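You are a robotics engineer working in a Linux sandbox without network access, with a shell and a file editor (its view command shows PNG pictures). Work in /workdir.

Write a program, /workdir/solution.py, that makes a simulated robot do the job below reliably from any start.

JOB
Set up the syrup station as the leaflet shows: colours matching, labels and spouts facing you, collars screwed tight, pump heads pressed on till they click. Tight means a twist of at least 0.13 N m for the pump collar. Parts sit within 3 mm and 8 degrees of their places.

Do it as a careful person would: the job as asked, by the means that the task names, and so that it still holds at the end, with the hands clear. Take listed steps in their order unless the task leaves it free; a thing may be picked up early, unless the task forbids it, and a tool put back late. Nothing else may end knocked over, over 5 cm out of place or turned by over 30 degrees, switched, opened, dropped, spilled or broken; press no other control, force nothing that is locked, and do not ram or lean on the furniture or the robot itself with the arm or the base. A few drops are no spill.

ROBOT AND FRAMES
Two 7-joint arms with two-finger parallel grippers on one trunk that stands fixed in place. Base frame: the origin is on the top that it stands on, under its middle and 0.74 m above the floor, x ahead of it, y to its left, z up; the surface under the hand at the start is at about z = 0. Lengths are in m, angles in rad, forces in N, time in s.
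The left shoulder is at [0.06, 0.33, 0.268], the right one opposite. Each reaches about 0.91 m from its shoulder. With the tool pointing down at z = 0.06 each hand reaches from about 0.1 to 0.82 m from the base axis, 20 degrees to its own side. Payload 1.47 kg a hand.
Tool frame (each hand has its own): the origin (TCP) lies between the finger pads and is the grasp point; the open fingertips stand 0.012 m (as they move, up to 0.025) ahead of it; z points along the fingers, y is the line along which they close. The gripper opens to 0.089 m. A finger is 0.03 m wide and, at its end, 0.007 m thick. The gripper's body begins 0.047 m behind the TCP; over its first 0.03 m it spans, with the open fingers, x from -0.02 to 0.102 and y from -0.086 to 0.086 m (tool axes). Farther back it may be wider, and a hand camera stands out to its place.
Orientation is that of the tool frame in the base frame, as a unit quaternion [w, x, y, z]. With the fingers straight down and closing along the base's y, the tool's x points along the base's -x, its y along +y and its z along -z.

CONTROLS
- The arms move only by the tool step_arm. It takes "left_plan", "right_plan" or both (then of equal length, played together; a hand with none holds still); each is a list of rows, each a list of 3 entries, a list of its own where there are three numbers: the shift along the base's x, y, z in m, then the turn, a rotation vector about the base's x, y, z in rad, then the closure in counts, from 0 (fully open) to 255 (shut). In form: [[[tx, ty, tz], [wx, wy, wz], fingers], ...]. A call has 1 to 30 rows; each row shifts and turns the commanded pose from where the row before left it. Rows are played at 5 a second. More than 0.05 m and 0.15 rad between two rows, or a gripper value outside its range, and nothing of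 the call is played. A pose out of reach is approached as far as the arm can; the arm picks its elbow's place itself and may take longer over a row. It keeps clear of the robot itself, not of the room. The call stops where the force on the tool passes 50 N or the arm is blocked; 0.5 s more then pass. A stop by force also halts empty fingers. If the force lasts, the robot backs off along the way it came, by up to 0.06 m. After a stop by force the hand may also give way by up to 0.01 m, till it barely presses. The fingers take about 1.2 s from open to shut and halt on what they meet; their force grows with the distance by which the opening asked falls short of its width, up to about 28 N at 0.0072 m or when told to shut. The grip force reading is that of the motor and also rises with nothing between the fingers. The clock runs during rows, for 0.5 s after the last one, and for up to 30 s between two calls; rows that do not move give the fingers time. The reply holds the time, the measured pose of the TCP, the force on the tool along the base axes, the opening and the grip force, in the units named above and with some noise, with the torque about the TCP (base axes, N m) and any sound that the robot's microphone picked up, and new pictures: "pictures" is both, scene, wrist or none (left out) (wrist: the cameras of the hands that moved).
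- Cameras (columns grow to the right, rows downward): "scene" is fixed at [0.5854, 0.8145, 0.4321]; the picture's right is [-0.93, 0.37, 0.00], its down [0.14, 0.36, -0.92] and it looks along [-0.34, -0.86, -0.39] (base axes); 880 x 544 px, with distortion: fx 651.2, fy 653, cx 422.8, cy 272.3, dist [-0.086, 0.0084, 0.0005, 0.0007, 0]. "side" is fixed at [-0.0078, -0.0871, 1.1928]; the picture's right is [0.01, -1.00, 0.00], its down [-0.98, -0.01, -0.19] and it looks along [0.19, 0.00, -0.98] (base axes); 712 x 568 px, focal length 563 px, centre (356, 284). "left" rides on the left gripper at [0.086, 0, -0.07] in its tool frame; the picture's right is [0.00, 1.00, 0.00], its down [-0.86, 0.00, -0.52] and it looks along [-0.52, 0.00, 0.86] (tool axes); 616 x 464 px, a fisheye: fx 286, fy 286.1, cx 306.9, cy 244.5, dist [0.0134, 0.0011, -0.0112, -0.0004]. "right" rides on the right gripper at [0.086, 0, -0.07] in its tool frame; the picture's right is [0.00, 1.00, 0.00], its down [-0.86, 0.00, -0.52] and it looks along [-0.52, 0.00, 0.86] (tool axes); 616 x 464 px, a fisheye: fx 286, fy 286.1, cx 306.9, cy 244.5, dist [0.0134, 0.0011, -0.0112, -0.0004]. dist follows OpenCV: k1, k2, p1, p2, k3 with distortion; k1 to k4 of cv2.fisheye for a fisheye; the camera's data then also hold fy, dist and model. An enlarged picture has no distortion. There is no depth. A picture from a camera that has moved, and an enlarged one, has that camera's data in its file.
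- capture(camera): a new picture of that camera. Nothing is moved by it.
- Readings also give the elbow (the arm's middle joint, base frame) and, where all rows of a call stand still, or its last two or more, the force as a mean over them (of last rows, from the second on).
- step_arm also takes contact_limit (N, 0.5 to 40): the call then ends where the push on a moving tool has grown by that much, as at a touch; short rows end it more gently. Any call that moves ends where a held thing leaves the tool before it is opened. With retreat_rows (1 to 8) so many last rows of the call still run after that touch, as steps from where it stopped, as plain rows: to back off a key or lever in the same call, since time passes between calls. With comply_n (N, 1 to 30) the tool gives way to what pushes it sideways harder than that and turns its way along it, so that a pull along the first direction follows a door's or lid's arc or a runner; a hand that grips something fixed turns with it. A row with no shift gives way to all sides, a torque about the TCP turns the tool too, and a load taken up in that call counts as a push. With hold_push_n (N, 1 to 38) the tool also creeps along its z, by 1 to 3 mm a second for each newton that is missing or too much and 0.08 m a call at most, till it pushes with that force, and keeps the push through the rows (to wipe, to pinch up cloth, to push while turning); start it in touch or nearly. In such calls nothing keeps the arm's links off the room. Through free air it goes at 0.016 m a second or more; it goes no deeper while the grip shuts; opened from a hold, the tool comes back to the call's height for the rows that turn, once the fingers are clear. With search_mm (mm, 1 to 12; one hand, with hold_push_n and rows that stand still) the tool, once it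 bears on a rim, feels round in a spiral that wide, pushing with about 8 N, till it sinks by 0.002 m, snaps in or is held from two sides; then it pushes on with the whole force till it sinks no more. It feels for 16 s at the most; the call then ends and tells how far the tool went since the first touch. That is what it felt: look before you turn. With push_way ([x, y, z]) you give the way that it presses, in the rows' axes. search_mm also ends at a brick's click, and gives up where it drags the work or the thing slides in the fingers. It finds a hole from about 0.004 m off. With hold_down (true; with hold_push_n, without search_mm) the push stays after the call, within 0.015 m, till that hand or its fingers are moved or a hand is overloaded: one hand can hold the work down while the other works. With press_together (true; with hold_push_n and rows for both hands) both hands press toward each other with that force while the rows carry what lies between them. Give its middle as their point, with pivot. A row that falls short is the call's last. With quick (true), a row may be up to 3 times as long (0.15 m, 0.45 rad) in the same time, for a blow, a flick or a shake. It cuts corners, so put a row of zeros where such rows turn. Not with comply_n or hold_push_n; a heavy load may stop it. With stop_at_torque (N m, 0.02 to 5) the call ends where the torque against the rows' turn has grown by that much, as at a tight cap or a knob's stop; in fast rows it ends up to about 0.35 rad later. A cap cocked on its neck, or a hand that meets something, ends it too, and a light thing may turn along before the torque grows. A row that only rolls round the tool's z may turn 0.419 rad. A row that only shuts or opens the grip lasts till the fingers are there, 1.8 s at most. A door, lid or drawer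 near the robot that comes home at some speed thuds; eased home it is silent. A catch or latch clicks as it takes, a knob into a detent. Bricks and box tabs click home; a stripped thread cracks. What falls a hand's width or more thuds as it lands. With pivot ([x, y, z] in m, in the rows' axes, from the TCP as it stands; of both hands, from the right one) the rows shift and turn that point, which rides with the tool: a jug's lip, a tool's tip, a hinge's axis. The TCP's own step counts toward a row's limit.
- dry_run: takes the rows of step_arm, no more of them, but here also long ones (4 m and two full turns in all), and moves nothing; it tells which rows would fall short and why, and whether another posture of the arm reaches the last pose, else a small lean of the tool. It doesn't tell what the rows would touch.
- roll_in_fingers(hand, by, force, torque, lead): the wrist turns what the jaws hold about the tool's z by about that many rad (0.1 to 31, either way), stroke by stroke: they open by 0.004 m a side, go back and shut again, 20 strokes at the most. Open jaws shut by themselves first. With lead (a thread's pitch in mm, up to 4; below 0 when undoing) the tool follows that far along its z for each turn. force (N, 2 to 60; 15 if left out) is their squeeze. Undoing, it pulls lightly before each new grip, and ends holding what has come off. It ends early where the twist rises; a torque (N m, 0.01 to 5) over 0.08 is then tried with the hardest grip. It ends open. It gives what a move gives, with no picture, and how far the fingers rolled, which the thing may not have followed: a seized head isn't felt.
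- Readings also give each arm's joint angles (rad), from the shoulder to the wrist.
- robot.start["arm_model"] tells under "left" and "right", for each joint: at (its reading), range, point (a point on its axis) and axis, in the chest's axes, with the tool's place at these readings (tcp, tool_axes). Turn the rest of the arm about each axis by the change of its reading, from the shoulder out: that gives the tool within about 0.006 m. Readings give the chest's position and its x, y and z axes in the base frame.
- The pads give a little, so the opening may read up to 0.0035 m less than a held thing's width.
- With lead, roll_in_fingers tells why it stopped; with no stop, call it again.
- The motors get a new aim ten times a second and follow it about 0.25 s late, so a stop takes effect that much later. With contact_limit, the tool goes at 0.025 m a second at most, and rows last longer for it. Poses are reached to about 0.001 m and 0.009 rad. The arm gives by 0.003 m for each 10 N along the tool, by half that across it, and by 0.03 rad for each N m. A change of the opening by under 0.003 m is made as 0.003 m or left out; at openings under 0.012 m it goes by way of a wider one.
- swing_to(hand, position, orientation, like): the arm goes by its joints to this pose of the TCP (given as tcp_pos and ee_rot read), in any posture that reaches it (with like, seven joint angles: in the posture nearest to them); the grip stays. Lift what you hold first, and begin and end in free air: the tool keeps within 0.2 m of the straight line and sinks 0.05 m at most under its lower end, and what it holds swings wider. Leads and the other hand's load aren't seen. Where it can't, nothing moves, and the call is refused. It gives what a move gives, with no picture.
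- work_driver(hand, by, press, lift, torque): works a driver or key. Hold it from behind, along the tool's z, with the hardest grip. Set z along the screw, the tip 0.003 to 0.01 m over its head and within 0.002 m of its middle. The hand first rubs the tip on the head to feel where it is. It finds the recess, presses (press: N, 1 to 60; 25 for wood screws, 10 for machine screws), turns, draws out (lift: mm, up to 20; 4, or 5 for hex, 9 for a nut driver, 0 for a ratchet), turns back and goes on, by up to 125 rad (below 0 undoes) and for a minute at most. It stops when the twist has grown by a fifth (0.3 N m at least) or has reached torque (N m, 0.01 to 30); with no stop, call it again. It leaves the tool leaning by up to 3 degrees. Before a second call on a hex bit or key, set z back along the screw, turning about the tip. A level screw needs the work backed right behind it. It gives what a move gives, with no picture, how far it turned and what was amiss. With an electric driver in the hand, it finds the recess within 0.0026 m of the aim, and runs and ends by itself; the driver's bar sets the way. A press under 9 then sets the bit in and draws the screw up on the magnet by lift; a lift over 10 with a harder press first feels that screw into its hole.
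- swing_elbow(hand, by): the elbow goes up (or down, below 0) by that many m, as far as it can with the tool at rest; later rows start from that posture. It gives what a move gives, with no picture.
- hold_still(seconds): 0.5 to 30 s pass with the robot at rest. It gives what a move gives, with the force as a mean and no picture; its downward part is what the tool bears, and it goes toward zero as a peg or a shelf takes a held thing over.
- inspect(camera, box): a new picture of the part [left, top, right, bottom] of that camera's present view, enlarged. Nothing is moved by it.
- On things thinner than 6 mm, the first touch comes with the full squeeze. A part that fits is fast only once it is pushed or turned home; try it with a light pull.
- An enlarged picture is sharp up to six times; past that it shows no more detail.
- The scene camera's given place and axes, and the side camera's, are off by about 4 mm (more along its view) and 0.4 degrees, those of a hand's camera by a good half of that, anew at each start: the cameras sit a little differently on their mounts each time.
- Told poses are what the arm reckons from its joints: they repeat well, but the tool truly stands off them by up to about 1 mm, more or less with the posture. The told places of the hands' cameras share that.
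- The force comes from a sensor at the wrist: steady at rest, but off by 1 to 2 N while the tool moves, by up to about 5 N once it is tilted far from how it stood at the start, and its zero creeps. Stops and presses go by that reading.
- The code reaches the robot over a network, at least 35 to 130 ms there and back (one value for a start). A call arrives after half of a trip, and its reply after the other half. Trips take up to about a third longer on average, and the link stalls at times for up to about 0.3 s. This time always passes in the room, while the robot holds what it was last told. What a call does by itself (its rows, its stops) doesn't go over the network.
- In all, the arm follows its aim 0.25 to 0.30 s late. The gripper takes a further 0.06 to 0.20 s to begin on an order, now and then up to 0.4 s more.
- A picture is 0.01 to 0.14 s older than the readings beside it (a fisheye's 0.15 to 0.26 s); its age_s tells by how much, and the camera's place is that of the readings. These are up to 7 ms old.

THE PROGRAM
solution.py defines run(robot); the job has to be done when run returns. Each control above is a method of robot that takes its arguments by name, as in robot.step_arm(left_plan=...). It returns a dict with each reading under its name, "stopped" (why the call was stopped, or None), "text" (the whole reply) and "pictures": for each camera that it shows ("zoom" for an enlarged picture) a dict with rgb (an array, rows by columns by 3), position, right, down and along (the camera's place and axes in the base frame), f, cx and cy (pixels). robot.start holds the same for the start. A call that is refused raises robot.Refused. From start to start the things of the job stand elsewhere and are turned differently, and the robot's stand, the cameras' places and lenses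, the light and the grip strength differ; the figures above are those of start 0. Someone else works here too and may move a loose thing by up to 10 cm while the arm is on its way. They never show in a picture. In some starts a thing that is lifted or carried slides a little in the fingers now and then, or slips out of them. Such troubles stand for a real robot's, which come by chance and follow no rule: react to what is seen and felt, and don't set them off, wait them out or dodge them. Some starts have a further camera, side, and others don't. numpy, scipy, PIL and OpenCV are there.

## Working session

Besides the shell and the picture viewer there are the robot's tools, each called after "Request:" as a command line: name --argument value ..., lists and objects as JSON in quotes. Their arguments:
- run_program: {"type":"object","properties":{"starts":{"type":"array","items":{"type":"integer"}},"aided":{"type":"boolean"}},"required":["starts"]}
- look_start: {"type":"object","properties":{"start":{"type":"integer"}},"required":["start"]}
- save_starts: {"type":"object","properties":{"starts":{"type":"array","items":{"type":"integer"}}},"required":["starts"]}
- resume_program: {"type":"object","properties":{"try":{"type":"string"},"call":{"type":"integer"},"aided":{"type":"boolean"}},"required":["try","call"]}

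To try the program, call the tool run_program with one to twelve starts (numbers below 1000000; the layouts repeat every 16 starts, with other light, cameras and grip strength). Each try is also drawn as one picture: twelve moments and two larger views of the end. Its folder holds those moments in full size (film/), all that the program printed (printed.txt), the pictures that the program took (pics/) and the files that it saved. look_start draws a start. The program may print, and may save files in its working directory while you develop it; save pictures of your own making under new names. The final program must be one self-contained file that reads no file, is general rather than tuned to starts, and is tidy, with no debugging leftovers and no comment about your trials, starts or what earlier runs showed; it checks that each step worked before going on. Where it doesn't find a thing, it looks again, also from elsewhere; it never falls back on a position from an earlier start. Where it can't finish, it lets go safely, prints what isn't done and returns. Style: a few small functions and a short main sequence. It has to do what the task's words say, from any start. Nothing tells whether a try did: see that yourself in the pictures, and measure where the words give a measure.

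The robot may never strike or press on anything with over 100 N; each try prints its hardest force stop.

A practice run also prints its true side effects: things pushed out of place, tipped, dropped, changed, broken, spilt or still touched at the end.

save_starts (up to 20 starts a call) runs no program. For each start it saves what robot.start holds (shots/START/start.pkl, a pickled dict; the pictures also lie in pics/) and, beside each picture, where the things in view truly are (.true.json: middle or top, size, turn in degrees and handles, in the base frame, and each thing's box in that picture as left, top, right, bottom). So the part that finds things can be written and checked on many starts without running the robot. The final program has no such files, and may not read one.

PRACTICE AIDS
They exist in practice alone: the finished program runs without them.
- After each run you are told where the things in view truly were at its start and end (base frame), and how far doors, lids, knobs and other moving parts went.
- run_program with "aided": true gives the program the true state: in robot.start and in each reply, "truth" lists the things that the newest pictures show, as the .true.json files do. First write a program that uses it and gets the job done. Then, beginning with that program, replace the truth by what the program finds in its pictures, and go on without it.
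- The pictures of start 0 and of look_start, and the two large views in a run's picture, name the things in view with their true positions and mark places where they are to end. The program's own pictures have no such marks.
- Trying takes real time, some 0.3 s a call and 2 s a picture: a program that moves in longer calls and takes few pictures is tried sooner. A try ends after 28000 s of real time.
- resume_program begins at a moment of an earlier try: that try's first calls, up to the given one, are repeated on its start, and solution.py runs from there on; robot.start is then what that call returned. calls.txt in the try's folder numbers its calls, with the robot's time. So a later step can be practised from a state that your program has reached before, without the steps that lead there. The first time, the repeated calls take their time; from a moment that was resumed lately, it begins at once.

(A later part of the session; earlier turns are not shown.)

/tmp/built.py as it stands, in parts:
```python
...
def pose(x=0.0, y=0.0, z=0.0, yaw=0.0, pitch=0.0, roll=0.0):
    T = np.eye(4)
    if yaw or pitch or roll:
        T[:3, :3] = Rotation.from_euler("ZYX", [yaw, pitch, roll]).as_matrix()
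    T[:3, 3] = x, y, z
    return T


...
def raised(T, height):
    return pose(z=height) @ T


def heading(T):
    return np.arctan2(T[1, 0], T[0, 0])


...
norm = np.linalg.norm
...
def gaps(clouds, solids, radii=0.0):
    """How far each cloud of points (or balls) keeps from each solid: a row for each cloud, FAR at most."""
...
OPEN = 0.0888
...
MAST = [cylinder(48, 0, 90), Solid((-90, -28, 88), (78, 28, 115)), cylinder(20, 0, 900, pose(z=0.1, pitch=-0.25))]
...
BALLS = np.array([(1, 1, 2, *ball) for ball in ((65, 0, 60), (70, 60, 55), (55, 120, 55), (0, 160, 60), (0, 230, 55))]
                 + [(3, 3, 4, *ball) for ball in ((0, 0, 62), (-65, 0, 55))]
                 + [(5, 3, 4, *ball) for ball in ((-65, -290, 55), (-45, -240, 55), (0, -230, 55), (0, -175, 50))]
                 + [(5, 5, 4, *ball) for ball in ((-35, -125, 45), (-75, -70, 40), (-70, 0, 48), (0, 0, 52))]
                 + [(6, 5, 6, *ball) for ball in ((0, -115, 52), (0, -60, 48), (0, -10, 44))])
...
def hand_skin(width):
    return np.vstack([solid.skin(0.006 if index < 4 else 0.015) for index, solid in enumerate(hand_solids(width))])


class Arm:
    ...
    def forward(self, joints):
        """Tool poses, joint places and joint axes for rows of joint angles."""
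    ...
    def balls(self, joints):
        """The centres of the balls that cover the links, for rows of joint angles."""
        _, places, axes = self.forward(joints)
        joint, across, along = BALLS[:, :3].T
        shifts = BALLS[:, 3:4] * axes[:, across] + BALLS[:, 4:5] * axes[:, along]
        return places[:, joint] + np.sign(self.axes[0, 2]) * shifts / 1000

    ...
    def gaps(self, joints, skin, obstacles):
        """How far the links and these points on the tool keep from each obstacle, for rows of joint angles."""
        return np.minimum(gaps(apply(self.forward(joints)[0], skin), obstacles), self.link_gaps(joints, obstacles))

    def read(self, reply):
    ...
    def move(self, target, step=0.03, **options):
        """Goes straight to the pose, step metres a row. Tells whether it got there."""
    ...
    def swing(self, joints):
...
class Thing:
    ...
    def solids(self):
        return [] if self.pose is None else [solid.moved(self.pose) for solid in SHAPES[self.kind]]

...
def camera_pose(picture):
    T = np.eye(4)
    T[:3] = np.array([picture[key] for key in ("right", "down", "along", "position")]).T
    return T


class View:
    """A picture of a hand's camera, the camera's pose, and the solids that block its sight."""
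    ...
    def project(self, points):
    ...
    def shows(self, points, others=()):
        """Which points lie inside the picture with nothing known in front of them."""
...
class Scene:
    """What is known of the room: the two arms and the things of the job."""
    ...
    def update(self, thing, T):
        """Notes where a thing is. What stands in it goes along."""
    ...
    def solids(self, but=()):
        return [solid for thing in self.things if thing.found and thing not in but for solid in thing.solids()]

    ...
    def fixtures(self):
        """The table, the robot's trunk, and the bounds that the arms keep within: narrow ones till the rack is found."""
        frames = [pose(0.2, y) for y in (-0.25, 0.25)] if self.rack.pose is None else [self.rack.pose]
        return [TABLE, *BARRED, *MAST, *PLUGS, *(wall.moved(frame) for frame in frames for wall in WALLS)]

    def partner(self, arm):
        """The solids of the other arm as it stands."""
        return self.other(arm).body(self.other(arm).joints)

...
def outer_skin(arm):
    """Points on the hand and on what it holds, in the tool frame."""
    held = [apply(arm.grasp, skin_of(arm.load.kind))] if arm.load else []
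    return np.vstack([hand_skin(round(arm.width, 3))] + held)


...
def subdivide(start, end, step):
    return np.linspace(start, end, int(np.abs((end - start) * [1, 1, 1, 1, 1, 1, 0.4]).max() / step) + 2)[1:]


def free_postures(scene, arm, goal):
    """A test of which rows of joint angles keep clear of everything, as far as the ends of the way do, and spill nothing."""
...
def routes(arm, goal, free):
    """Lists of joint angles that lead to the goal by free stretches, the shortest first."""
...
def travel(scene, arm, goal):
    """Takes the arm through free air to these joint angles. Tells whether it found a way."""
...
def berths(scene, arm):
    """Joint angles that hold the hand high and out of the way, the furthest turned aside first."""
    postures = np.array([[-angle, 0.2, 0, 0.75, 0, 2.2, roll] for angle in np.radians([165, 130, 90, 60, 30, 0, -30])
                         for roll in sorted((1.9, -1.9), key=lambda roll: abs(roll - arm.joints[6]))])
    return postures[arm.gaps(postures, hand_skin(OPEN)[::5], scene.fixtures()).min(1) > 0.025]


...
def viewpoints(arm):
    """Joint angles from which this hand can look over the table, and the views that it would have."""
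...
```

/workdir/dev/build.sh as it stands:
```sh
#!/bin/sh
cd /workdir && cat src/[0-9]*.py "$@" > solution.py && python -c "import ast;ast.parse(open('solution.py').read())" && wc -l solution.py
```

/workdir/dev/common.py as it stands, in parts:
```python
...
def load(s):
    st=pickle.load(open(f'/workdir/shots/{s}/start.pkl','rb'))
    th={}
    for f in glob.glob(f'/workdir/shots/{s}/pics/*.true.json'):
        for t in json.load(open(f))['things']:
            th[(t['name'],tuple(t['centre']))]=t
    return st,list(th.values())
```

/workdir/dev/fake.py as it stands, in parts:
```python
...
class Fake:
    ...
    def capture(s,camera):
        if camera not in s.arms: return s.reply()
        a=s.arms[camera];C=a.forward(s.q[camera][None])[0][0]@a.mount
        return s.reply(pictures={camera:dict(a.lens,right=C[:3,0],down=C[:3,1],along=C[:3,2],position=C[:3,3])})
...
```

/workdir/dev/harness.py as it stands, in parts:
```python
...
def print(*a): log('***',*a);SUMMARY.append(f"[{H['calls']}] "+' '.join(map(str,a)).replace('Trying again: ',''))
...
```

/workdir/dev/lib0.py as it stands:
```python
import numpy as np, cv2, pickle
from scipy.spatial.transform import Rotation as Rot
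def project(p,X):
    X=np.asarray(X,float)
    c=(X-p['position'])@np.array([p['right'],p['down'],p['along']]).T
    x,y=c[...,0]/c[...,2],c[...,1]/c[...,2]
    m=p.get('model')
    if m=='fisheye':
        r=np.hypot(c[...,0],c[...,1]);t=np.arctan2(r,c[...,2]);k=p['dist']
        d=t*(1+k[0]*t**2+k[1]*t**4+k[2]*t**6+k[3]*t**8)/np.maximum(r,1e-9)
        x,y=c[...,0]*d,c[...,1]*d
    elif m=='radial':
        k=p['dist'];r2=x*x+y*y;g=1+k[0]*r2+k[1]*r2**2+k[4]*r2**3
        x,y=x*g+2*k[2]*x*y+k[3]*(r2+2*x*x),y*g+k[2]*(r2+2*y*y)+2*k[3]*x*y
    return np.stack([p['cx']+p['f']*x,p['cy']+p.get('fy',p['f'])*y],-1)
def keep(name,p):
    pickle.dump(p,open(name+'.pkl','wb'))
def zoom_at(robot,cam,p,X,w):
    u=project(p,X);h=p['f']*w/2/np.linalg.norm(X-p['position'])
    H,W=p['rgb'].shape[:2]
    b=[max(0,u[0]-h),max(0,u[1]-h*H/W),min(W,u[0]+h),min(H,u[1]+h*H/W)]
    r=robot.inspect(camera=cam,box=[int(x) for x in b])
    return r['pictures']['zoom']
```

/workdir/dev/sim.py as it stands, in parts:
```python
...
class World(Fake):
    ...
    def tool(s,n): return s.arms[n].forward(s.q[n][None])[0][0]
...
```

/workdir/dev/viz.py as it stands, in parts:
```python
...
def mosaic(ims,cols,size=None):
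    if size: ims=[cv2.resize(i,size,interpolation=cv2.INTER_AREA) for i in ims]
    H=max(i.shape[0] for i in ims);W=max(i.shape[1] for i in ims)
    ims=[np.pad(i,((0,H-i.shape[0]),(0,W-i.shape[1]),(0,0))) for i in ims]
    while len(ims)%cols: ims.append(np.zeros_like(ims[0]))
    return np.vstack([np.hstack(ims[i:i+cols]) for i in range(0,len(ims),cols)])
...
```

```bash
. /workdir/dev/env; grep -h PUSH runs/020_start5/log.txt runs/020_start9/log.txt runs/020_start0/log.txt runs/020_start1/log.txt | sed -e 's/"[a-z]* joints allow[^"]*", //' | cut -c1-230; dev/lg 020_start5 870 930 | cut -c1-130; dev/lg 020_start5 736 760 | cut -c1-150; grep read_label runs/020_start4/log.txt | awk -F'[[ ]' '$2>259 && $2<=322' | cut -c1-70 | tr '\n' ' ' | sed 's/read_label -> green bottle//g;s/cpu [0-9.]*//g'; ls runs/020_start5/pics/*.png | wc -l; cat runs/020_start5/pics/$(ls runs/020_start5/pics | grep left.json | tail -1) | cut -c1-600
```

```text
[244 402s] PUSH 7 5 [array([422.1, 142.6, 100.7])] ['the left tool went since the first touch: [0.0027, 0.0013, -0.0316]', 'stopped in row 1 (left hand): it sank and bears again, or is held from two sides; the commanded pose is no
[372 611s] PUSH 7 5 [array([411.8, 143.4,  97.2])] ['the left tool went since the first touch: [-0.0094, -0.0002, 0.0001]'] [array([ 1.1, -0.8,  2.7])]
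[127 193s] PUSH 6 3 [array([266.6, 250.4,  38.7])] ['the right tool went since the first touch: [-0.0023, -0.0006, -0.004]'] [array([ 1.8, -1.2,  6.4])]
[294 541s] PUSH 7 5 [array([339.6, 334.8, 101.3])] ['the left tool went since the first touch: [-0.0076, 0.0018, -0.0012]'] [array([ 2.3, -1.3,  3.6])]
[136 225s] PUSH 6 3 [array([270.1, -55.7,  38.1])] ['the left tool went since the first touch: [0.0014, -0.0071, -0.0031]'] [array([2.4, 2. , 4.6])]
[167 267s] PUSH 6 3 [array([367.6, 197.4,  58. ])] ['the right tool went since the first touch: [0.0008, -0.002, 0.0001]'] [array([1.1, 1.8, 6.3])]
[872 1662s] choose_view -> left [499. 420.3 360.4] yaw 45
[875 1666s] choose_view -> left [499.8 300.3 360.3] yaw 45
[878 1671s] choose_view -> left [500.3 539.3 360.4] yaw 135
[882 1678s] choose_view -> left [139.9 -59.9 360. ] yaw 45
[886 1686s] choose_view -> left [499.2 60.2 360.2] yaw 45
[890 1694s] swing_to stopped: stopped (left hand): the force on the tool passed its limit at 80 N (the readings are from after the
[890 1694s] *** Trying again: the left arm was stopped on its way: stopped (left hand): the force on the tool passed its limit at 
[890 1694s] ==== advance yellow bottle 5
[895 1702s] choose_view -> left [500.2 420.4 359.7] yaw 135
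[898 1707s] choose_view -> left [379.7 298.8 360. ] yaw 135
[901 1713s] choose_view -> left [140.5 -59.8 360.7] yaw 45
[905 1720s] choose_view -> left [500.8 420.4 359.9] yaw 0
[909 1727s] choose_view -> left [140.4 -60. 360.3] yaw 0
[913 1734s] choose_view -> left [499.6 300.6 361. ] yaw 90
[917 1741s] swing_to stopped: stopped (left hand): the force on the tool passed its limit at 111 N (the readings are from after th
[917 1741s] *** Trying again: the left arm was stopped on its way: stopped (left hand): the force on the tool passed its limit at 
[917 1741s] ==== advance green bottle 4
[921 1748s] choose_view -> left [499.8 420.3 360. ] yaw 135
[924 1755s] choose_view -> left [499.6 300.6 359.4] yaw -0
[928 1763s] choose_view -> left [139.5 -59.7 360.2] yaw 45
[736 1389s] in row 5 (left hand): the held thing left the tool [([-0.1, 0.3, 0.5])] 
[736 1389s] *** The yellow bottle has slipped out of the jaws.
[739 1393s] ==== advance yellow bottle 5
[742 1398s] choose_view -> left [379.5 179.7 360. ] yaw -45
[745 1405s] choose_view -> left [139.3 -59.5 360. ] yaw 45
[749 1412s] choose_view -> left [499.7 420.6 360.1] yaw -0
[753 1419s] choose_view -> left [140. -59.6 359.7] yaw 0
[756 1427s] choose_view -> left [499.8 300. 360.2] yaw -90
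[760 1434s] choose_view -> left [-101.3 -180.8 359.5] yaw -90
[261 458s]  faces 4 found True   [265 463s]  faces 3 found True   [269 470s]  faces 2 found True   [273 476s]  faces 2 found True   [277 480s]  faces 2 found True   [281 485s]  faces 2 found True   [285 489s]  faces 2 found True   [289 493s]  faces 2 found True   [293 497s]  faces 2 found True   [297 502s]  faces 2 found True   [301 506s]  faces 2 found True   [305 510s]  faces 2 found True   [309 515s]  faces 2 found True   [313 519s]  faces 2 found True   [317 523s]  faces 2 found True   [321 527s]  faces 2 found True   365
{"position": [0.4396, 0.6005, 0.4305], "right": [0.7088, 0.7055, -0.0033], "down": [0.605, -0.6055, 0.517], "along": [0.3627, -0.3685, -0.8559], "f": 286.0, "cx": 306.9, "cy": 244.5, "fy": 286.1, "dist": [0.0134, 0.0011, -0.0112, -0.0004], "model": "fisheye", "age_s": 0.201}
```

```bash
. /workdir/dev/env; cat > /tmp/c.py <<'EOF'
import json,glob,numpy as np,cv2
from viz import mosaic
np.set_printoptions(precision=3,suppress=True)
fs=sorted(glob.glob('/workdir/runs/020_start5/pics/*_left.json')+glob.glob('/workdir/runs/020_start5/pics/*_right.json'),key=lambda f:int(f.split('/')[-1].split('_')[0]))
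out=[]
for f in fs:
    n=int(f.split('/')[-1].split('_')[0]);d=json.load(open(f));p=np.array(d['position']);al=np.array(d['along']);dn=np.array(d['down']);r=np.array(d['right'])
    x=-.52*al-.86*dn;z=.86*al-.52*dn;tcp=p-.086*x+.07*z
    if n>840 and (abs(p[2]-.43)>.004 or 'right' in f): print(n,f[-10:],'tcp',tcp,'z',z,'look',-x)
EOF
python /tmp/c.py | head -30
```

```text
841 right.json tcp [0.141 0.059 0.361] z [-0.003 -0.001 -1.005] look [ 0.004 -1.005  0.001]
864 right.json tcp [ 0.26  -0.179  0.362] z [-0.006  0.    -1.005] look [-0.711  0.71   0.004]
924 right.json tcp [ 0.26  -0.421  0.361] z [-0.001  0.002 -1.005] look [ 0.709 -0.712 -0.002]
929 right.json tcp [-0.101 -0.179  0.361] z [-0.002 -0.004 -1.005] look [ 0.003  1.005 -0.004]
955 _left.json tcp [ 0.03  -0.134  0.458] z [ 0.001  0.022 -1.005] look [-0.106  0.999  0.021]
982 _left.json tcp [ 0.013 -0.132  0.446] z [ 0.     0.002 -1.005] look [-0.342  0.945  0.002]
1019 right.json tcp [ 0.259 -0.179  0.361] z [-0.006  0.001 -1.005] look [-0.712  0.709  0.004]
1042 right.json tcp [ 0.26  -0.179  0.361] z [-0.003 -0.003 -1.005] look [-0.001  1.005 -0.003]
1045 right.json tcp [0.499 0.059 0.361] z [-0.004  0.002 -1.005] look [-0.003 -1.005 -0.002]
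1062 right.json tcp [ 0.26  -0.42   0.361] z [ 0.     0.003 -1.005] look [1.005 0.004 0.   ]
1068 right.json tcp [0.379 0.18  0.361] z [-0.003 -0.001 -1.005] look [-0.709  0.712  0.001]
1077 right.json tcp [0.26  0.181 0.361] z [-0.002 -0.002 -1.005] look [-0.71   0.712  0.   ]
1138 right.json tcp [ 0.261 -0.42   0.361] z [-0.    -0.001 -1.005] look [ 0.709 -0.712  0.001]
1143 right.json tcp [-0.1   -0.179  0.361] z [-0.001 -0.004 -1.005] look [ 0.     1.005 -0.004]
1155 right.json tcp [0.38  0.18  0.361] z [-0.005  0.003 -1.005] look [-0.713  0.708  0.006]
1209 right.json tcp [ 0.26  -0.421  0.361] z [-0.002  0.001 -1.005] look [ 0.711 -0.71  -0.002]
```

```bash
. /workdir/dev/env; cat > /tmp/c2.py <<'EOF'
from sim import *
import sim
np.set_printoptions(precision=3)
W=sim.W=World(5);S=Scene(W)
for it in W.items:
    th=[t for t in S.things if t.kind==it[0] and not t.found and (t.colour==it[1] or t.colour is None)]
    if th: S.update(th[0],it[2])
L,R=S.arms;J,V=viewpoints(L);T=L.forward(J)[0]
def vp(x,y,yaw): return J[np.argmin(norm(T[:,:2,3]-[x,y],axis=1)+np.abs(np.angle(np.exp(1j*(np.arctan2(T[:,1,0],T[:,0,0])-np.radians(yaw))))))]
print(berths(S,R)[:2]);R.joints=berths(S,R)[0];R.width=L.width=OPEN
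for a in((.499,.06,45),(.4996,.3,90)):
    L.joints=vp(*a);goal=vp(-.101,-.18,-90);print('from',L.joints,'to',goal)
    way=next(routes(L,goal,free_postures(S,L,goal)));print('stops',len(way))
    for s,e in pairwise(way):
        prev=s
        for q in subdivide(s,e,1.3):
            Q=np.linspace(prev,q,7);U=L.forward(Q)[0];G=L.gaps(Q,hand_skin(OPEN),S.partner(L))
            print(' leg',q);prev=q
            for u,gg in zip(U,G):
                if u[1,3]<0: print('    ',u[:3,3],round(np.degrees(heading(u))),'gap %.0f'%(gg.min()*1e3),gg.argmin())
print(R.balls(R.joints[None])[0][:9])
EOF
python /tmp/c2.py
```

```text
[[ 0.524  0.2    0.     0.75   0.     2.2   -1.9  ]
 [ 0.524  0.2    0.     0.75   0.     2.2    1.9  ]]
from [0.55  0.142 0.    1.49  0.    1.509 1.335] to [1.875 0.212 0.    1.399 0.    1.53  0.304]
stops 4
 leg [ 0.945 -0.281  0.     1.497  0.     1.926  1.027]
 leg [ 1.415 -0.374  0.     1.376  0.     2.14   0.662]
 leg [1.875 0.212 0.    1.399 0.    1.53  0.304]
     [ 0.061 -0.038  0.514] -59 gap 45 0
     [ 0.029 -0.084  0.482] -67 gap 45 0
     [-0.009 -0.124  0.445] -74 gap 45 0
     [-0.052 -0.156  0.404] -82 gap 29 13
     [-0.1  -0.18  0.36] -90 gap 44 12
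from [ 0.068 -0.123  0.     1.797  0.     1.467  1.639] to [1.875 0.212 0.    1.399 0.    1.53  0.304]
stops 3
 leg [ 1.247 -0.374  0.     1.376  0.     2.14   0.767]
 leg [1.875 0.212 0.    1.399 0.    1.53  0.304]
     [ 0.102 -0.035  0.514] -48 gap 45 0
     [ 0.064 -0.085  0.482] -59 gap 38 16
     [ 0.016 -0.127  0.445] -69 gap 33 15
     [-0.039 -0.159  0.404] -80 gap 22 13
     [-0.1  -0.18  0.36] -90 gap 44 12
[[ 0.027 -0.274  0.268]
 [ 0.035 -0.264  0.327]
 [ 0.053 -0.271  0.386]
 [ 0.088 -0.314  0.425]
 [ 0.1   -0.307  0.493]
 [ 0.155 -0.275  0.545]
 [ 0.187 -0.332  0.545]
 [ 0.185 -0.333  0.638]
 [ 0.211 -0.295  0.667]]
```

```bash
. /workdir/dev/env; cat > /tmp/c3.py <<'EOF'
import cv2,glob,json,numpy as np
from viz import mosaic
P='/workdir/runs/020_start5/pics/'
fs=sorted(glob.glob(P+'*_left.png'),key=lambda f:int(f.split('/')[-1].split('_')[0]));ns=[int(f.split('/')[-1].split('_')[0]) for f in fs]
print([n for n in ns if 770<n<830])
g=lambda f:(255*(cv2.imread(f)/255)**.7).astype(np.uint8)
sel=[f for f,n in zip(fs,ns) if n in(955,982)]
sel+=[f for f,n in zip(fs,ns) if 785<n<810][:2]
cv2.imwrite('/workdir/dev/t.png',mosaic([g(f) for f in sel],2));print(sel)
EOF
python /tmp/c3.py
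```

```text
[785, 788, 800, 803, 806, 810, 814, 817, 821, 826]
['/workdir/runs/020_start5/pics/955_left.png', '/workdir/runs/020_start5/pics/982_left.png', '/workdir/runs/020_start5/pics/788_left.png', '/workdir/runs/020_start5/pics/800_left.png']
```

View /workdir/dev/t.png

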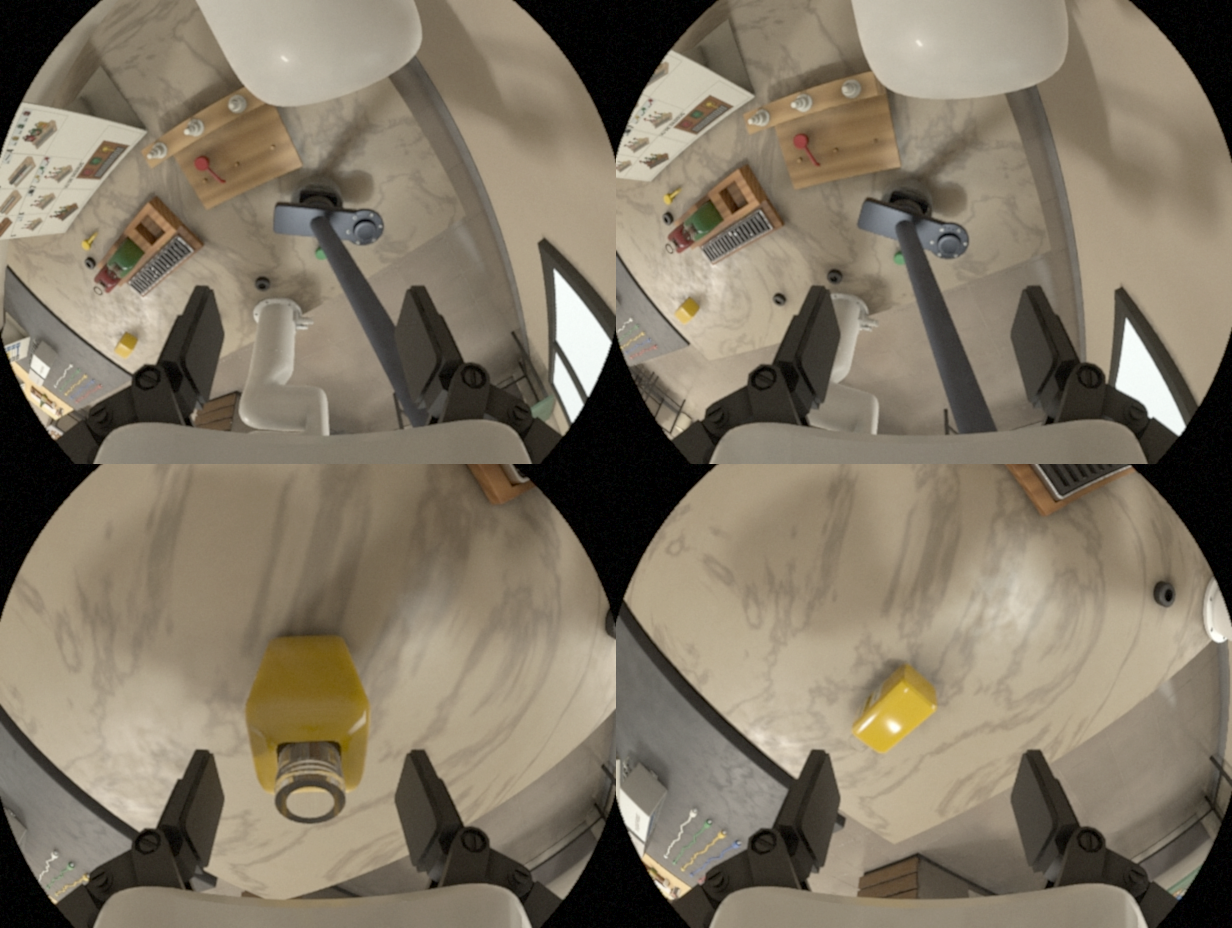

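```bash
. /workdir/dev/env; cat > /tmp/c4.py <<'EOF'
exec(open('/tmp/c2.py').read().split('for a in((')[0])
import json,cv2
from viz import mosaic
P='/workdir/runs/020_start5/pics/'
def over(f,arm,q):
    d={k:np.array(v) if isinstance(v,list) else v for k,v in json.load(open(f[:-3]+'json')).items()};im=(255*(cv2.imread(f)/255)**.7).astype(np.uint8);v=View(dict(d,rgb=im),camera_pose(d),[]);n=0
    for c,r in zip(arm.balls(q[None])[0],BALLS[:,5]/1e3):
        w=c-v.eye;D=norm(w);w/=D;a=np.cross(w,[1,0,0]);a/=norm(a);b=np.cross(w,a);t=np.linspace(0,6.28,60)[:,None]
        pts=c+r/np.sqrt(1-(r/D)**2)*(np.cos(t)*a+np.sin(t)*b);ok=v.shows(pts);n+=ok.sum()
        for u in v.project(pts[ok]): cv2.circle(im,tuple(int(x) for x in u),1,(0,0,255),-1)
    return n,im,f
fs=[f for f in glob.glob(P+'*_left.png') if int(f.split('/')[-1].split('_')[0])>780]
res=sorted((over(f,R,R.joints) for f in fs),key=lambda x:-x[0])
sel=[r for r in res if '955_' in r[2] or '982_' in r[2]];seen=[]
for r in res:
    p=np.array(json.load(open(r[2][:-3]+'json'))['position'])
    if len(sel)<4 and abs(p[2]-.43)<.004 and all(norm(p-s)>.15 for s in seen): sel.append(r);seen.append(p)
print([(r[0],r[2][-14:]) for r in sel],seen);cv2.imwrite('/workdir/dev/t.png',mosaic([r[1] for r in sel],2))
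EOF
python /tmp/c4.py
```

```text
[[ 0.524  0.2    0.     0.75   0.     2.2   -1.9  ]
 [ 0.524  0.2    0.     0.75   0.     2.2    1.9  ]]
[(np.int64(102), 's/955_left.png'), (np.int64(100), 's/982_left.png'), (np.int64(148), '/1105_left.png'), (np.int64(127), 's/966_left.png')] [array([-0.186, -0.18 ,  0.43 ]), array([0.201, 0.001, 0.431])]
```

View /workdir/dev/t.png

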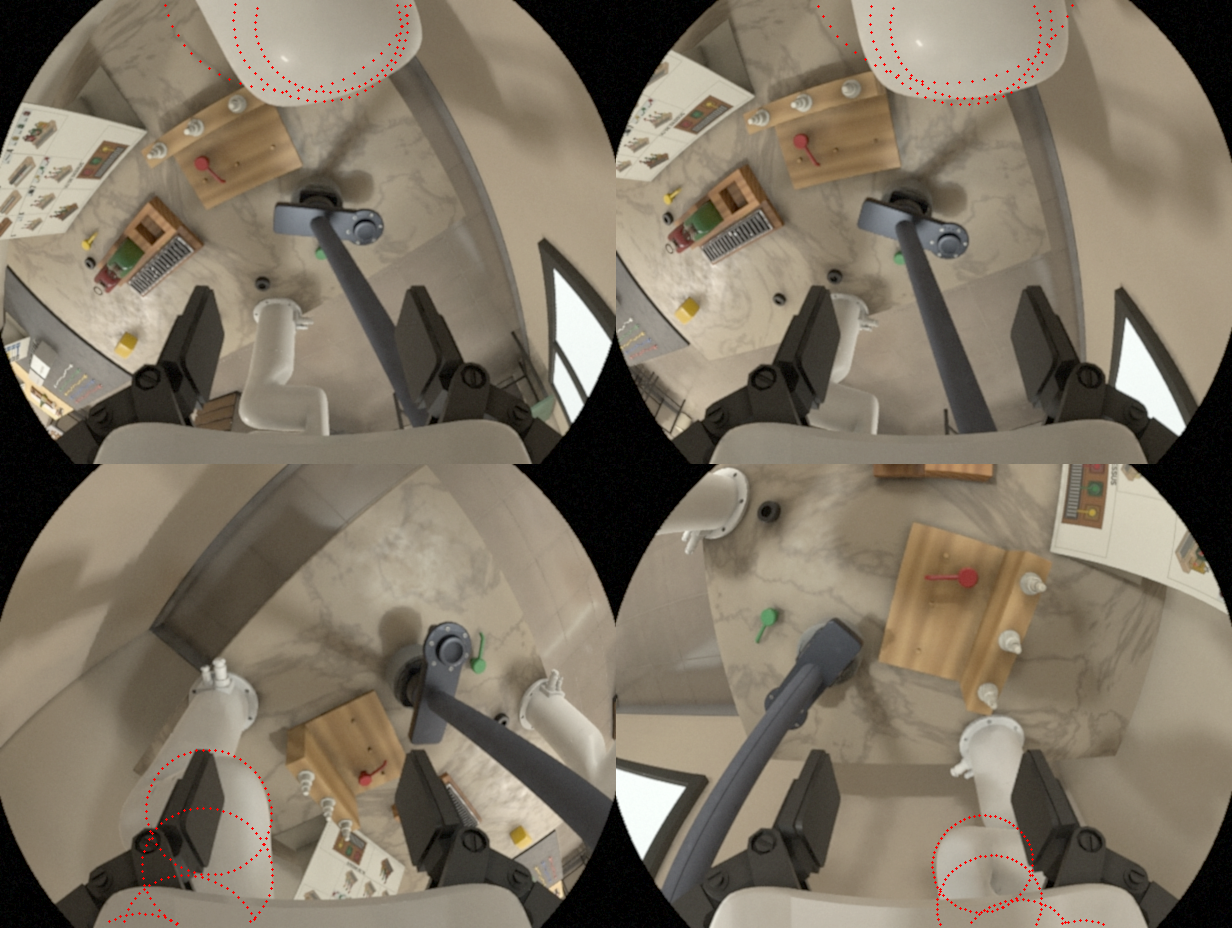

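```bash
. /workdir/dev/env; cat > /tmp/c5.py <<'EOF'
from sim import *
import cv2
from viz import mosaic
def over(n,cam):
    W=Fake(g,n);S=Scene(W);d=W.start['pictures'][cam];im=(255*(d['rgb'][:,:,::-1]/255)**.7).astype(np.uint8).copy();C=camera_pose(d)
    for arm in S.arms:
        for i,(c,r) in enumerate(zip(arm.balls(arm.joints[None])[0],BALLS[:,5]/1e3)):
            w=c-C[:3,3];D=norm(w);w/=D;a=np.cross(w,[1,0,0]);a/=norm(a);b=np.cross(w,a);t=np.linspace(0,6.28,70)[:,None]
            loc=(c+r/np.sqrt(1-(r/D)**2)*(np.cos(t)*a+np.sin(t)*b)-C[:3,3])@C[:3,:3]
            if loc[:,2].min()<.05: continue
            p=loc[:,:2]/loc[:,2:];k=d.get('dist',[0,0]);r2=(p**2).sum(1,keepdims=True)
            if r2.max()>1.5: continue
            for u in p*(1+k[0]*r2+k[1]*r2**2)*d['f']+[d['cx'],d['cy']]: cv2.circle(im,tuple(int(x) for x in u),1,(0,0,255) if i in(5,6) else (255,128,0),-1)
    return cv2.resize(im,(760,int(760*im.shape[0]/im.shape[1])))[:600]
ns=[n for n in range(16) if 'side' in load(n)[0]['pictures']];print(ns)
A=[over(n,'side') for n in ns[:2]];cv2.imwrite('/workdir/dev/t.png',np.hstack(A))
EOF
sed -i 's/^from sim import \*/from sim import *\nfrom common import load/' /tmp/c5.py; python /tmp/c5.py
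```

```text
[0, 1, 2, 3, 4, 5, 6, 7, 8, 9, 10, 11, 12, 13, 14, 15]
```

View /workdir/dev/t.png

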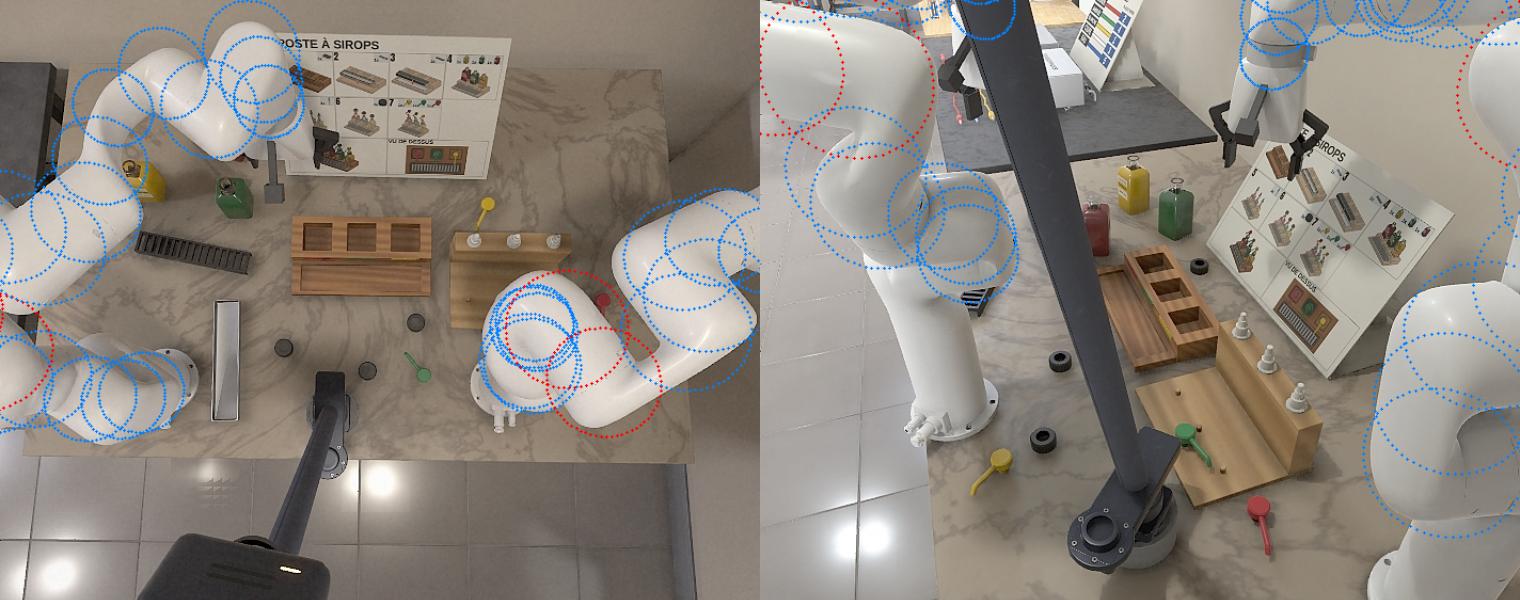

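```bash
. /workdir/dev/env; cat > /tmp/c6.py <<'EOF'
exec(open('/tmp/c2.py').read().split('for a in((')[0])
S.leaflet.found=True
for t in S.steps[0]+S.steps[1]+S.steps[2][:2]: t.pose=t.goal();t.placed=True
S.steps[2][2].found=False
room=L.gaps(J,outer_skin(L)[::5],S.fixtures()+S.solids()+S.parked[L]).min(1)
for a,stop,hd in(((.499,.06,45),[.03,-.134,.458],-84),((.4996,.3,90),[.013,-.132,.446],-70)):
    L.joints=vp(*a)
    for goal,U0,r in zip(J,T,room):
        if U0[0,3]>.05 or U0[1,3]>-.1: continue
        way=next(routes(L,goal,free_postures(S,L,goal)),None)
        if way is None: continue
        Q=np.vstack([subdivide(s,e,.01) for s,e in pairwise(way)]);U=L.forward(Q)[0]
        d=norm(U[:,:3,3]-stop,axis=1)+.002*np.abs(np.degrees(np.arctan2(U[:,1,0],U[:,0,0]))-hd);i=d.argmin()
        G=L.gaps(Q,hand_skin(OPEN),S.partner(L));j=G.min(1).argmin()
        print(U0[:3,3],round(np.degrees(heading(U0))),'room %.0f'%(r*1e3),'stops',len(way),'dist %.0f'%(d[i]*1e3),'min gap %.0f'%(G.min()*1e3),G[j].argmin(),U[j,:3,3])
print(R.forward(R.joints[None])[0][0][:3,3])
EOF
python /tmp/c6.py
```

```text
[[ 0.524  0.2    0.     0.75   0.     2.2   -1.9  ]
 [ 0.524  0.2    0.     0.75   0.     2.2    1.9  ]]
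[-0.1  -0.18  0.36] 180 room 45 stops 3 dist 204 min gap 20 10 [0.351 0.032 0.43 ]
[-0.1  -0.18  0.36] -135 room 38 stops 4 dist 85 min gap 19 10 [0.353 0.034 0.459]
[-0.1  -0.18  0.36] -90 room 44 stops 4 dist 58 min gap 18 10 [0.348 0.035 0.462]
[-0.1  -0.18  0.36] -45 room 13 stops 4 dist 175 min gap 11 13 [-0.092 -0.168  0.381]
[-0.1  -0.18  0.36] 0 room 30 stops 3 dist 215 min gap 17 13 [-0.011 -0.146  0.408]
[-0.1  -0.18  0.36] 45 room 38 stops 4 dist 292 min gap 20 13 [-0.067 -0.165  0.39 ]
[-0.1  -0.18  0.36] 135 room 45 stops 3 dist 216 min gap 19 10 [0.365 0.035 0.484]
[-0.1  -0.18  0.36] 180 room 45 stops 3 dist 164 min gap 19 13 [-0.031 -0.155  0.411]
[-0.1  -0.18  0.36] -135 room 38 stops 3 dist 101 min gap 17 13 [-0.06  -0.162  0.392]
[-0.1  -0.18  0.36] -90 room 44 stops 3 dist 5 min gap 20 13 [-0.047 -0.163  0.398]
[-0.1  -0.18  0.36] -45 room 13 stops 3 dist 121 min gap 8 13 [-0.085 -0.164  0.382]
[-0.1  -0.18  0.36] 0 room 30 stops 3 dist 165 min gap 25 13 [-0.025 -0.152  0.414]
[-0.1  -0.18  0.36] 45 room 38 stops 3 dist 265 min gap 21 13 [-0.07  -0.167  0.393]
[-0.1  -0.18  0.36] 135 room 45 stops 3 dist 253 min gap 22 13 [ 0.01  -0.14   0.414]
[ 0.421 -0.122  0.56 ]
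```

```bash
. /workdir/dev/env; cat > /tmp/probe.py <<'EOF'


def run(robot):
    np.set_printoptions(precision=3,suppress=True,linewidth=200)
    S=Scene(robot);L,R=S.arms
    for a in S.arms: a.move(raised(a.tool,max(.45-a.tool[2,3],0)))
    S.rack.pose=pose(.397,.168,0,-np.pi/4);S.rack.found=True
    print(travel(S,L,np.array([0.068,-0.123,0,1.797,0,1.467,1.639])),travel(S,R,np.array([0.524,0.2,0,0.75,0,2.2,-1.9])))
    a=np.array([1.247,-0.374,0,1.376,0,2.14,0.767]);b=np.array([1.875,0.212,0,1.399,0,1.53,0.304])
    print(travel(S,L,a),L.joints,R.joints)
    for t in np.arange(.2,1.01,.04):
        q=a+t*(b-a)
        try: L.swing(q)
        except Exception as e: print(t,e);break
        print('%.2f'%t,L.tool[:3,3],'gap %.0f'%(L.gaps(q[None],hand_skin(OPEN),S.partner(L)).min()*1e3),L.force.round(1),np.abs(L.joints-q).max().round(3))
        if norm(L.force)>6: break
    for c in('scene','side','left','right'):
        try: robot.capture(camera=c)
        except Exception: pass
    if t>.99:
        L.swing(a)
        try: L.swing(b);print('fast ok')
        except Exception as e: print(e,L.tool[:3,3],L.joints)
EOF
dev/build.sh /tmp/probe.py
```

```text
1486 solution.py
```

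Request:
run_program --starts '[5]' --aided true

```text
start 5: the program ran to its end; ended at 20 s after 22 calls; force stops 0; side effects: none; picture: runs/021_start5/film.png
truly, at the start (base frame, m): drip pan middle [0.426, 0.574, 0.008], turned 42.0 degrees; drip grate middle [0.752, 0.375, 0.01], turned -137.0 degrees; small grenadine bottle middle [0.538, 0.347, 0.061], turned -157.0 degrees; syrup pump middle [0.269, -0.108, 0.076], turned -150.0 degrees; small mint bottle middle [0.342, 0.312, 0.061], turned -37.0 degrees; syrup pump middle [0.204, -0.146, 0.076], turned -150.0 degrees; small lemon bottle middle [0.556, 0.47, 0.061], turned 97.0 degrees; syrup pump middle [0.139, -0.183, 0.076], turned -150.0 degrees; pump collar middle [0.605, 0.232, 0.009], turned -45.0 degrees; pump head middle [0.204, -0.05, 0.024], turned -133.0 degrees; pump collar middle [0.235, 0.362, 0.009], turned -71.0 degrees; pump head middle [-0.048, 0.113, 0.014], turned -86.0 degrees; pump collar middle [0.1, 0.226, 0.009], turned 17.0 degrees; pump head middle [0.564, 0.146, 0.014], turned -52.0 degrees; leaflet middle [0.572, -0.066, 0.133], turned -142.0 degrees; syrup rack middle [0.397, 0.168, 0.021], turned -135.0 degrees
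truly, at the end (base frame, m): drip pan middle [0.426, 0.574, 0.008], turned 42.0 degrees; drip grate middle [0.752, 0.375, 0.01], turned -137.0 degrees; small grenadine bottle middle [0.538, 0.347, 0.061], turned -157.0 degrees; syrup pump middle [0.269, -0.108, 0.076], turned -150.0 degrees; small mint bottle middle [0.342, 0.312, 0.061], turned -37.0 degrees; syrup pump middle [0.204, -0.146, 0.076], turned -150.0 degrees; small lemon bottle middle [0.556, 0.47, 0.061], turned 97.0 degrees; syrup pump middle [0.139, -0.183, 0.076], turned -150.0 degrees; pump collar middle [0.605, 0.232, 0.009], turned -45.0 degrees; pump head middle [0.204, -0.05, 0.024], turned -133.0 degrees; pump collar middle [0.235, 0.362, 0.009], turned -71.0 degrees; pump head middle [-0.048, 0.113, 0.014], turned -86.0 degrees; pump collar middle [0.1, 0.226, 0.009], turned 17.0 degrees; pump head middle [0.564, 0.146, 0.014], turned -52.0 degrees; pump stand middle [0.171, -0.089, 0.05], turned -150.0 degrees
True True
True [ 1.189 -0.375  0.037  1.379  0.014  2.14   0.749] [ 0.522  0.182 -0.002  0.778  0.005  2.183 -1.902]
0.20 [0.124 0.009 0.536] gap 45 [0.1 0.3 0.2] 0.066
0.24 [ 0.118 -0.005  0.529] gap 45 [0.2 0.  0.2] 0.082
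0.28 [ 0.111 -0.018  0.523] gap 45 [ 0.1  0.1 -0.1] 0.098
0.32 [ 0.104 -0.032  0.516] gap 45 [0.  0.2 0.4] 0.115
0.36 [ 0.097 -0.043  0.509] gap 45 [0.1 0.  0.1] 0.129
0.40 [ 0.088 -0.056  0.501] gap 45 [0.2 0.  0.2] 0.144
0.44 [ 0.079 -0.068  0.494] gap 45 [0.2 0.  0.2] 0.158
0.48 [ 0.069 -0.079  0.486] gap 41 [0.2 0.  0.3] 0.173
0.52 [ 0.058 -0.091  0.477] gap 36 [0.  0.  0.2] 0.186
0.56 [ 0.048 -0.101  0.469] gap 32 [0.2 0.1 0.3] 0.199
0.60 [ 0.037 -0.112  0.46 ] gap 29 [0.  0.1 0.2] 0.212
0.64 [ 0.025 -0.121  0.451] gap 30 [0.1 0.  0.1] 0.225
0.6800000000000002 it found no way there; nothing moved
```

```bash
. /workdir/dev/env; ls runs/021_start5/pics/*.png; python - <<'EOF'
import cv2,glob,numpy as np
fs=sorted(glob.glob('/workdir/runs/021_start5/pics/*.png'));fs=[f for f in fs if '000_' not in f and ('scene' in f or 'side' in f)]
ims=[(255*(cv2.imread(f)/255)**.7).astype(np.uint8) for f in fs];h=540
cv2.imwrite('/workdir/dev/t.png',np.hstack([cv2.resize(i,(i.shape[1]*h//i.shape[0],h)) for i in ims]))
EOF
```

```text
runs/021_start5/pics/000_left.png
runs/021_start5/pics/000_right.png
runs/021_start5/pics/000_scene.png
runs/021_start5/pics/000_side.png
runs/021_start5/pics/022_scene.png
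runs/021_start5/pics/023_side.png
runs/021_start5/pics/024_left.png
runs/021_start5/pics/025_right.png
```

View /workdir/dev/t.png

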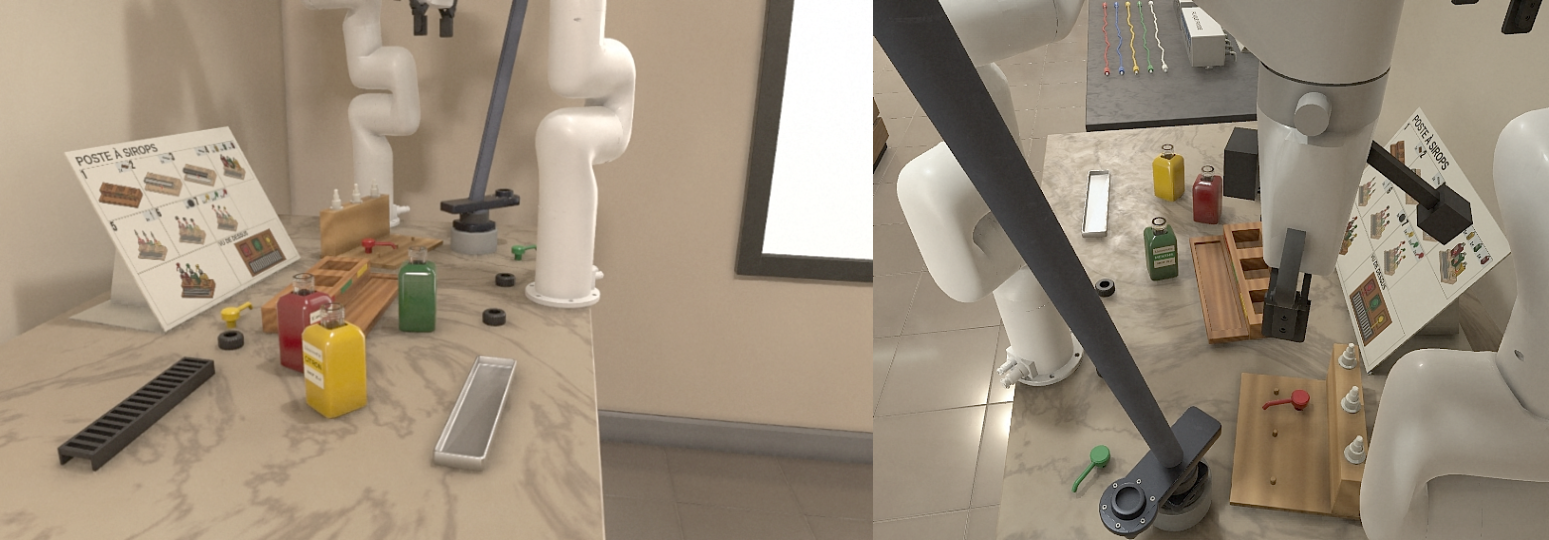

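```bash
. /workdir/dev/env; cat > /tmp/probe.py <<'EOF'


def run(robot):
    np.set_printoptions(precision=3,suppress=True,linewidth=200)
    S=Scene(robot);L,R=S.arms
    for a in S.arms: a.move(raised(a.tool,max(.45-a.tool[2,3],0)))
    S.rack.pose=pose(.397,.168,0,-np.pi/4);S.rack.found=True
    s=np.array([0.068,-0.123,0,1.797,0,1.467,1.639]);travel(S,L,s),travel(S,R,np.array([0.524,0.2,0,0.75,0,2.2,-1.9]))
    a=np.array([1.247,-0.374,0,1.376,0,2.14,0.767]);b=np.array([1.875,0.212,0,1.399,0,1.53,0.304])
    def go(q):
        try: L.swing(q);m=''
        except Exception as e: m=str(e)[-90:]
        print(L.joints-q if not m else L.joints,L.tool[:3,3],m)
    go(s);go(a);go(b)
    for c in('scene','side'): robot.capture(camera=c)
    go(a)
    for t in(.66,.7,.75,.8,.85,.9,1):
        q=a+t*(b-a);print(t,'gap %.0f mast %.0f'%(L.gaps(q[None],hand_skin(OPEN),S.partner(L)).min()*1e3,L.gaps(q[None],hand_skin(OPEN),MAST).min()*1e3),end=' ');go(q);go(a) if norm(L.joints-a)>.2 else 0
EOF
dev/build.sh /tmp/probe.py
```

```text
1481 solution.py
```

Request:
run_program --starts '[5]' --aided true

```text
start 5: the program ran to its end; ended at 25 s after 22 calls; force stops 0; side effects: none; picture: runs/022_start5/film.png
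truly, at the start (base frame, m): drip pan middle [0.426, 0.574, 0.008], turned 42.0 degrees; drip grate middle [0.752, 0.375, 0.01], turned -137.0 degrees; small grenadine bottle middle [0.538, 0.347, 0.061], turned -157.0 degrees; syrup pump middle [0.269, -0.108, 0.076], turned -150.0 degrees; small mint bottle middle [0.342, 0.312, 0.061], turned -37.0 degrees; syrup pump middle [0.204, -0.146, 0.076], turned -150.0 degrees; small lemon bottle middle [0.556, 0.47, 0.061], turned 97.0 degrees; syrup pump middle [0.139, -0.183, 0.076], turned -150.0 degrees; pump collar middle [0.605, 0.232, 0.009], turned -45.0 degrees; pump head middle [0.204, -0.05, 0.024], turned -133.0 degrees; pump collar middle [0.235, 0.362, 0.009], turned -71.0 degrees; pump head middle [-0.048, 0.113, 0.014], turned -86.0 degrees; pump collar middle [0.1, 0.226, 0.009], turned 17.0 degrees; pump head middle [0.564, 0.146, 0.014], turned -52.0 degrees; leaflet middle [0.572, -0.066, 0.133], turned -142.0 degrees; syrup rack middle [0.397, 0.168, 0.021], turned -135.0 degrees
truly, at the end (base frame, m): drip pan middle [0.426, 0.574, 0.008], turned 42.0 degrees; drip grate middle [0.752, 0.375, 0.01], turned -137.0 degrees; small grenadine bottle middle [0.538, 0.347, 0.061], turned -157.0 degrees; syrup pump middle [0.269, -0.108, 0.076], turned -150.0 degrees; small mint bottle middle [0.342, 0.312, 0.061], turned -37.0 degrees; syrup pump middle [0.204, -0.146, 0.076], turned -150.0 degrees; small lemon bottle middle [0.556, 0.47, 0.061], turned 97.0 degrees; syrup pump middle [0.139, -0.183, 0.076], turned -150.0 degrees; pump collar middle [0.605, 0.232, 0.009], turned -45.0 degrees; pump head middle [0.204, -0.05, 0.024], turned -133.0 degrees; pump collar middle [0.235, 0.362,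 0.009], turned -71.0 degrees; pump head middle [-0.048, 0.113, 0.014], turned -86.0 degrees; pump collar middle [0.1, 0.226, 0.009], turned 17.0 degrees; pump head middle [0.564, 0.146, 0.014], turned -52.0 degrees; pump stand middle [0.171, -0.089, 0.05], turned -150.0 degrees
[-0.044  0.003  0.04  -0.003  0.005  0.001 -0.005] [0.5  0.3  0.36] 
[-0.067 -0.001  0.044  0.001  0.01  -0.002 -0.023] [0.144 0.079 0.563] 
[ 1.18  -0.375  0.044  1.377  0.01   2.138  0.744] [0.144 0.079 0.563] it found no way there; nothing moved
[-0.071  0.002  0.042 -0.002  0.016  0.002 -0.022] [0.144 0.079 0.563] 
0.66 gap 33 mast 45 [-0.085 -0.003  0.082  0.004  0.002 -0.    -0.004] [ 0.02  -0.125  0.447] 
[-0.053 -0.003  0.024  0.001  0.019  0.    -0.022] [0.145 0.08  0.564] 
0.7 gap 29 mast 45 [ 1.194 -0.377  0.024  1.377  0.019  2.14   0.745] [0.145 0.08  0.564] it found no way there; nothing moved
0.75 gap 26 mast 45 [ 1.194 -0.377  0.024  1.377  0.019  2.14   0.745] [0.145 0.08  0.564] it found no way there; nothing moved
0.8 gap 30 mast 45 [-0.091  0.006  0.099 -0.01  -0.009  0.01   0.004] [-0.027 -0.153  0.413] 
[-0.06   0.     0.033 -0.004  0.012  0.003 -0.022] [0.145 0.08  0.564] 
0.85 gap 19 mast 45 [-0.05   0.009  0.058 -0.01  -0.01   0.01   0.006] [-0.045 -0.162  0.4  ] 
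[-0.046  0.     0.026  0.001  0.014 -0.002 -0.017] [0.144 0.078 0.563] 
0.9 gap 31 mast 45 [1.669 0.061 0.031 1.354 0.    1.749 0.438] [-0.001 -0.133  0.438] way: stopped (right hand): the arm was blocked; the commanded pose is now the measured one
[-0.057 -0.005  0.03   0.006  0.016 -0.007 -0.018] [0.145 0.079 0.562] 
1 gap 44 mast 45 [-0.041  0.01   0.051 -0.011 -0.016  0.006  0.012] [-0.101 -0.181  0.36 ] 
[ 1.834  0.222  0.051  1.388 -0.016  1.536  0.316] [-0.101 -0.181  0.36 ] it found no way there; nothing moved
```

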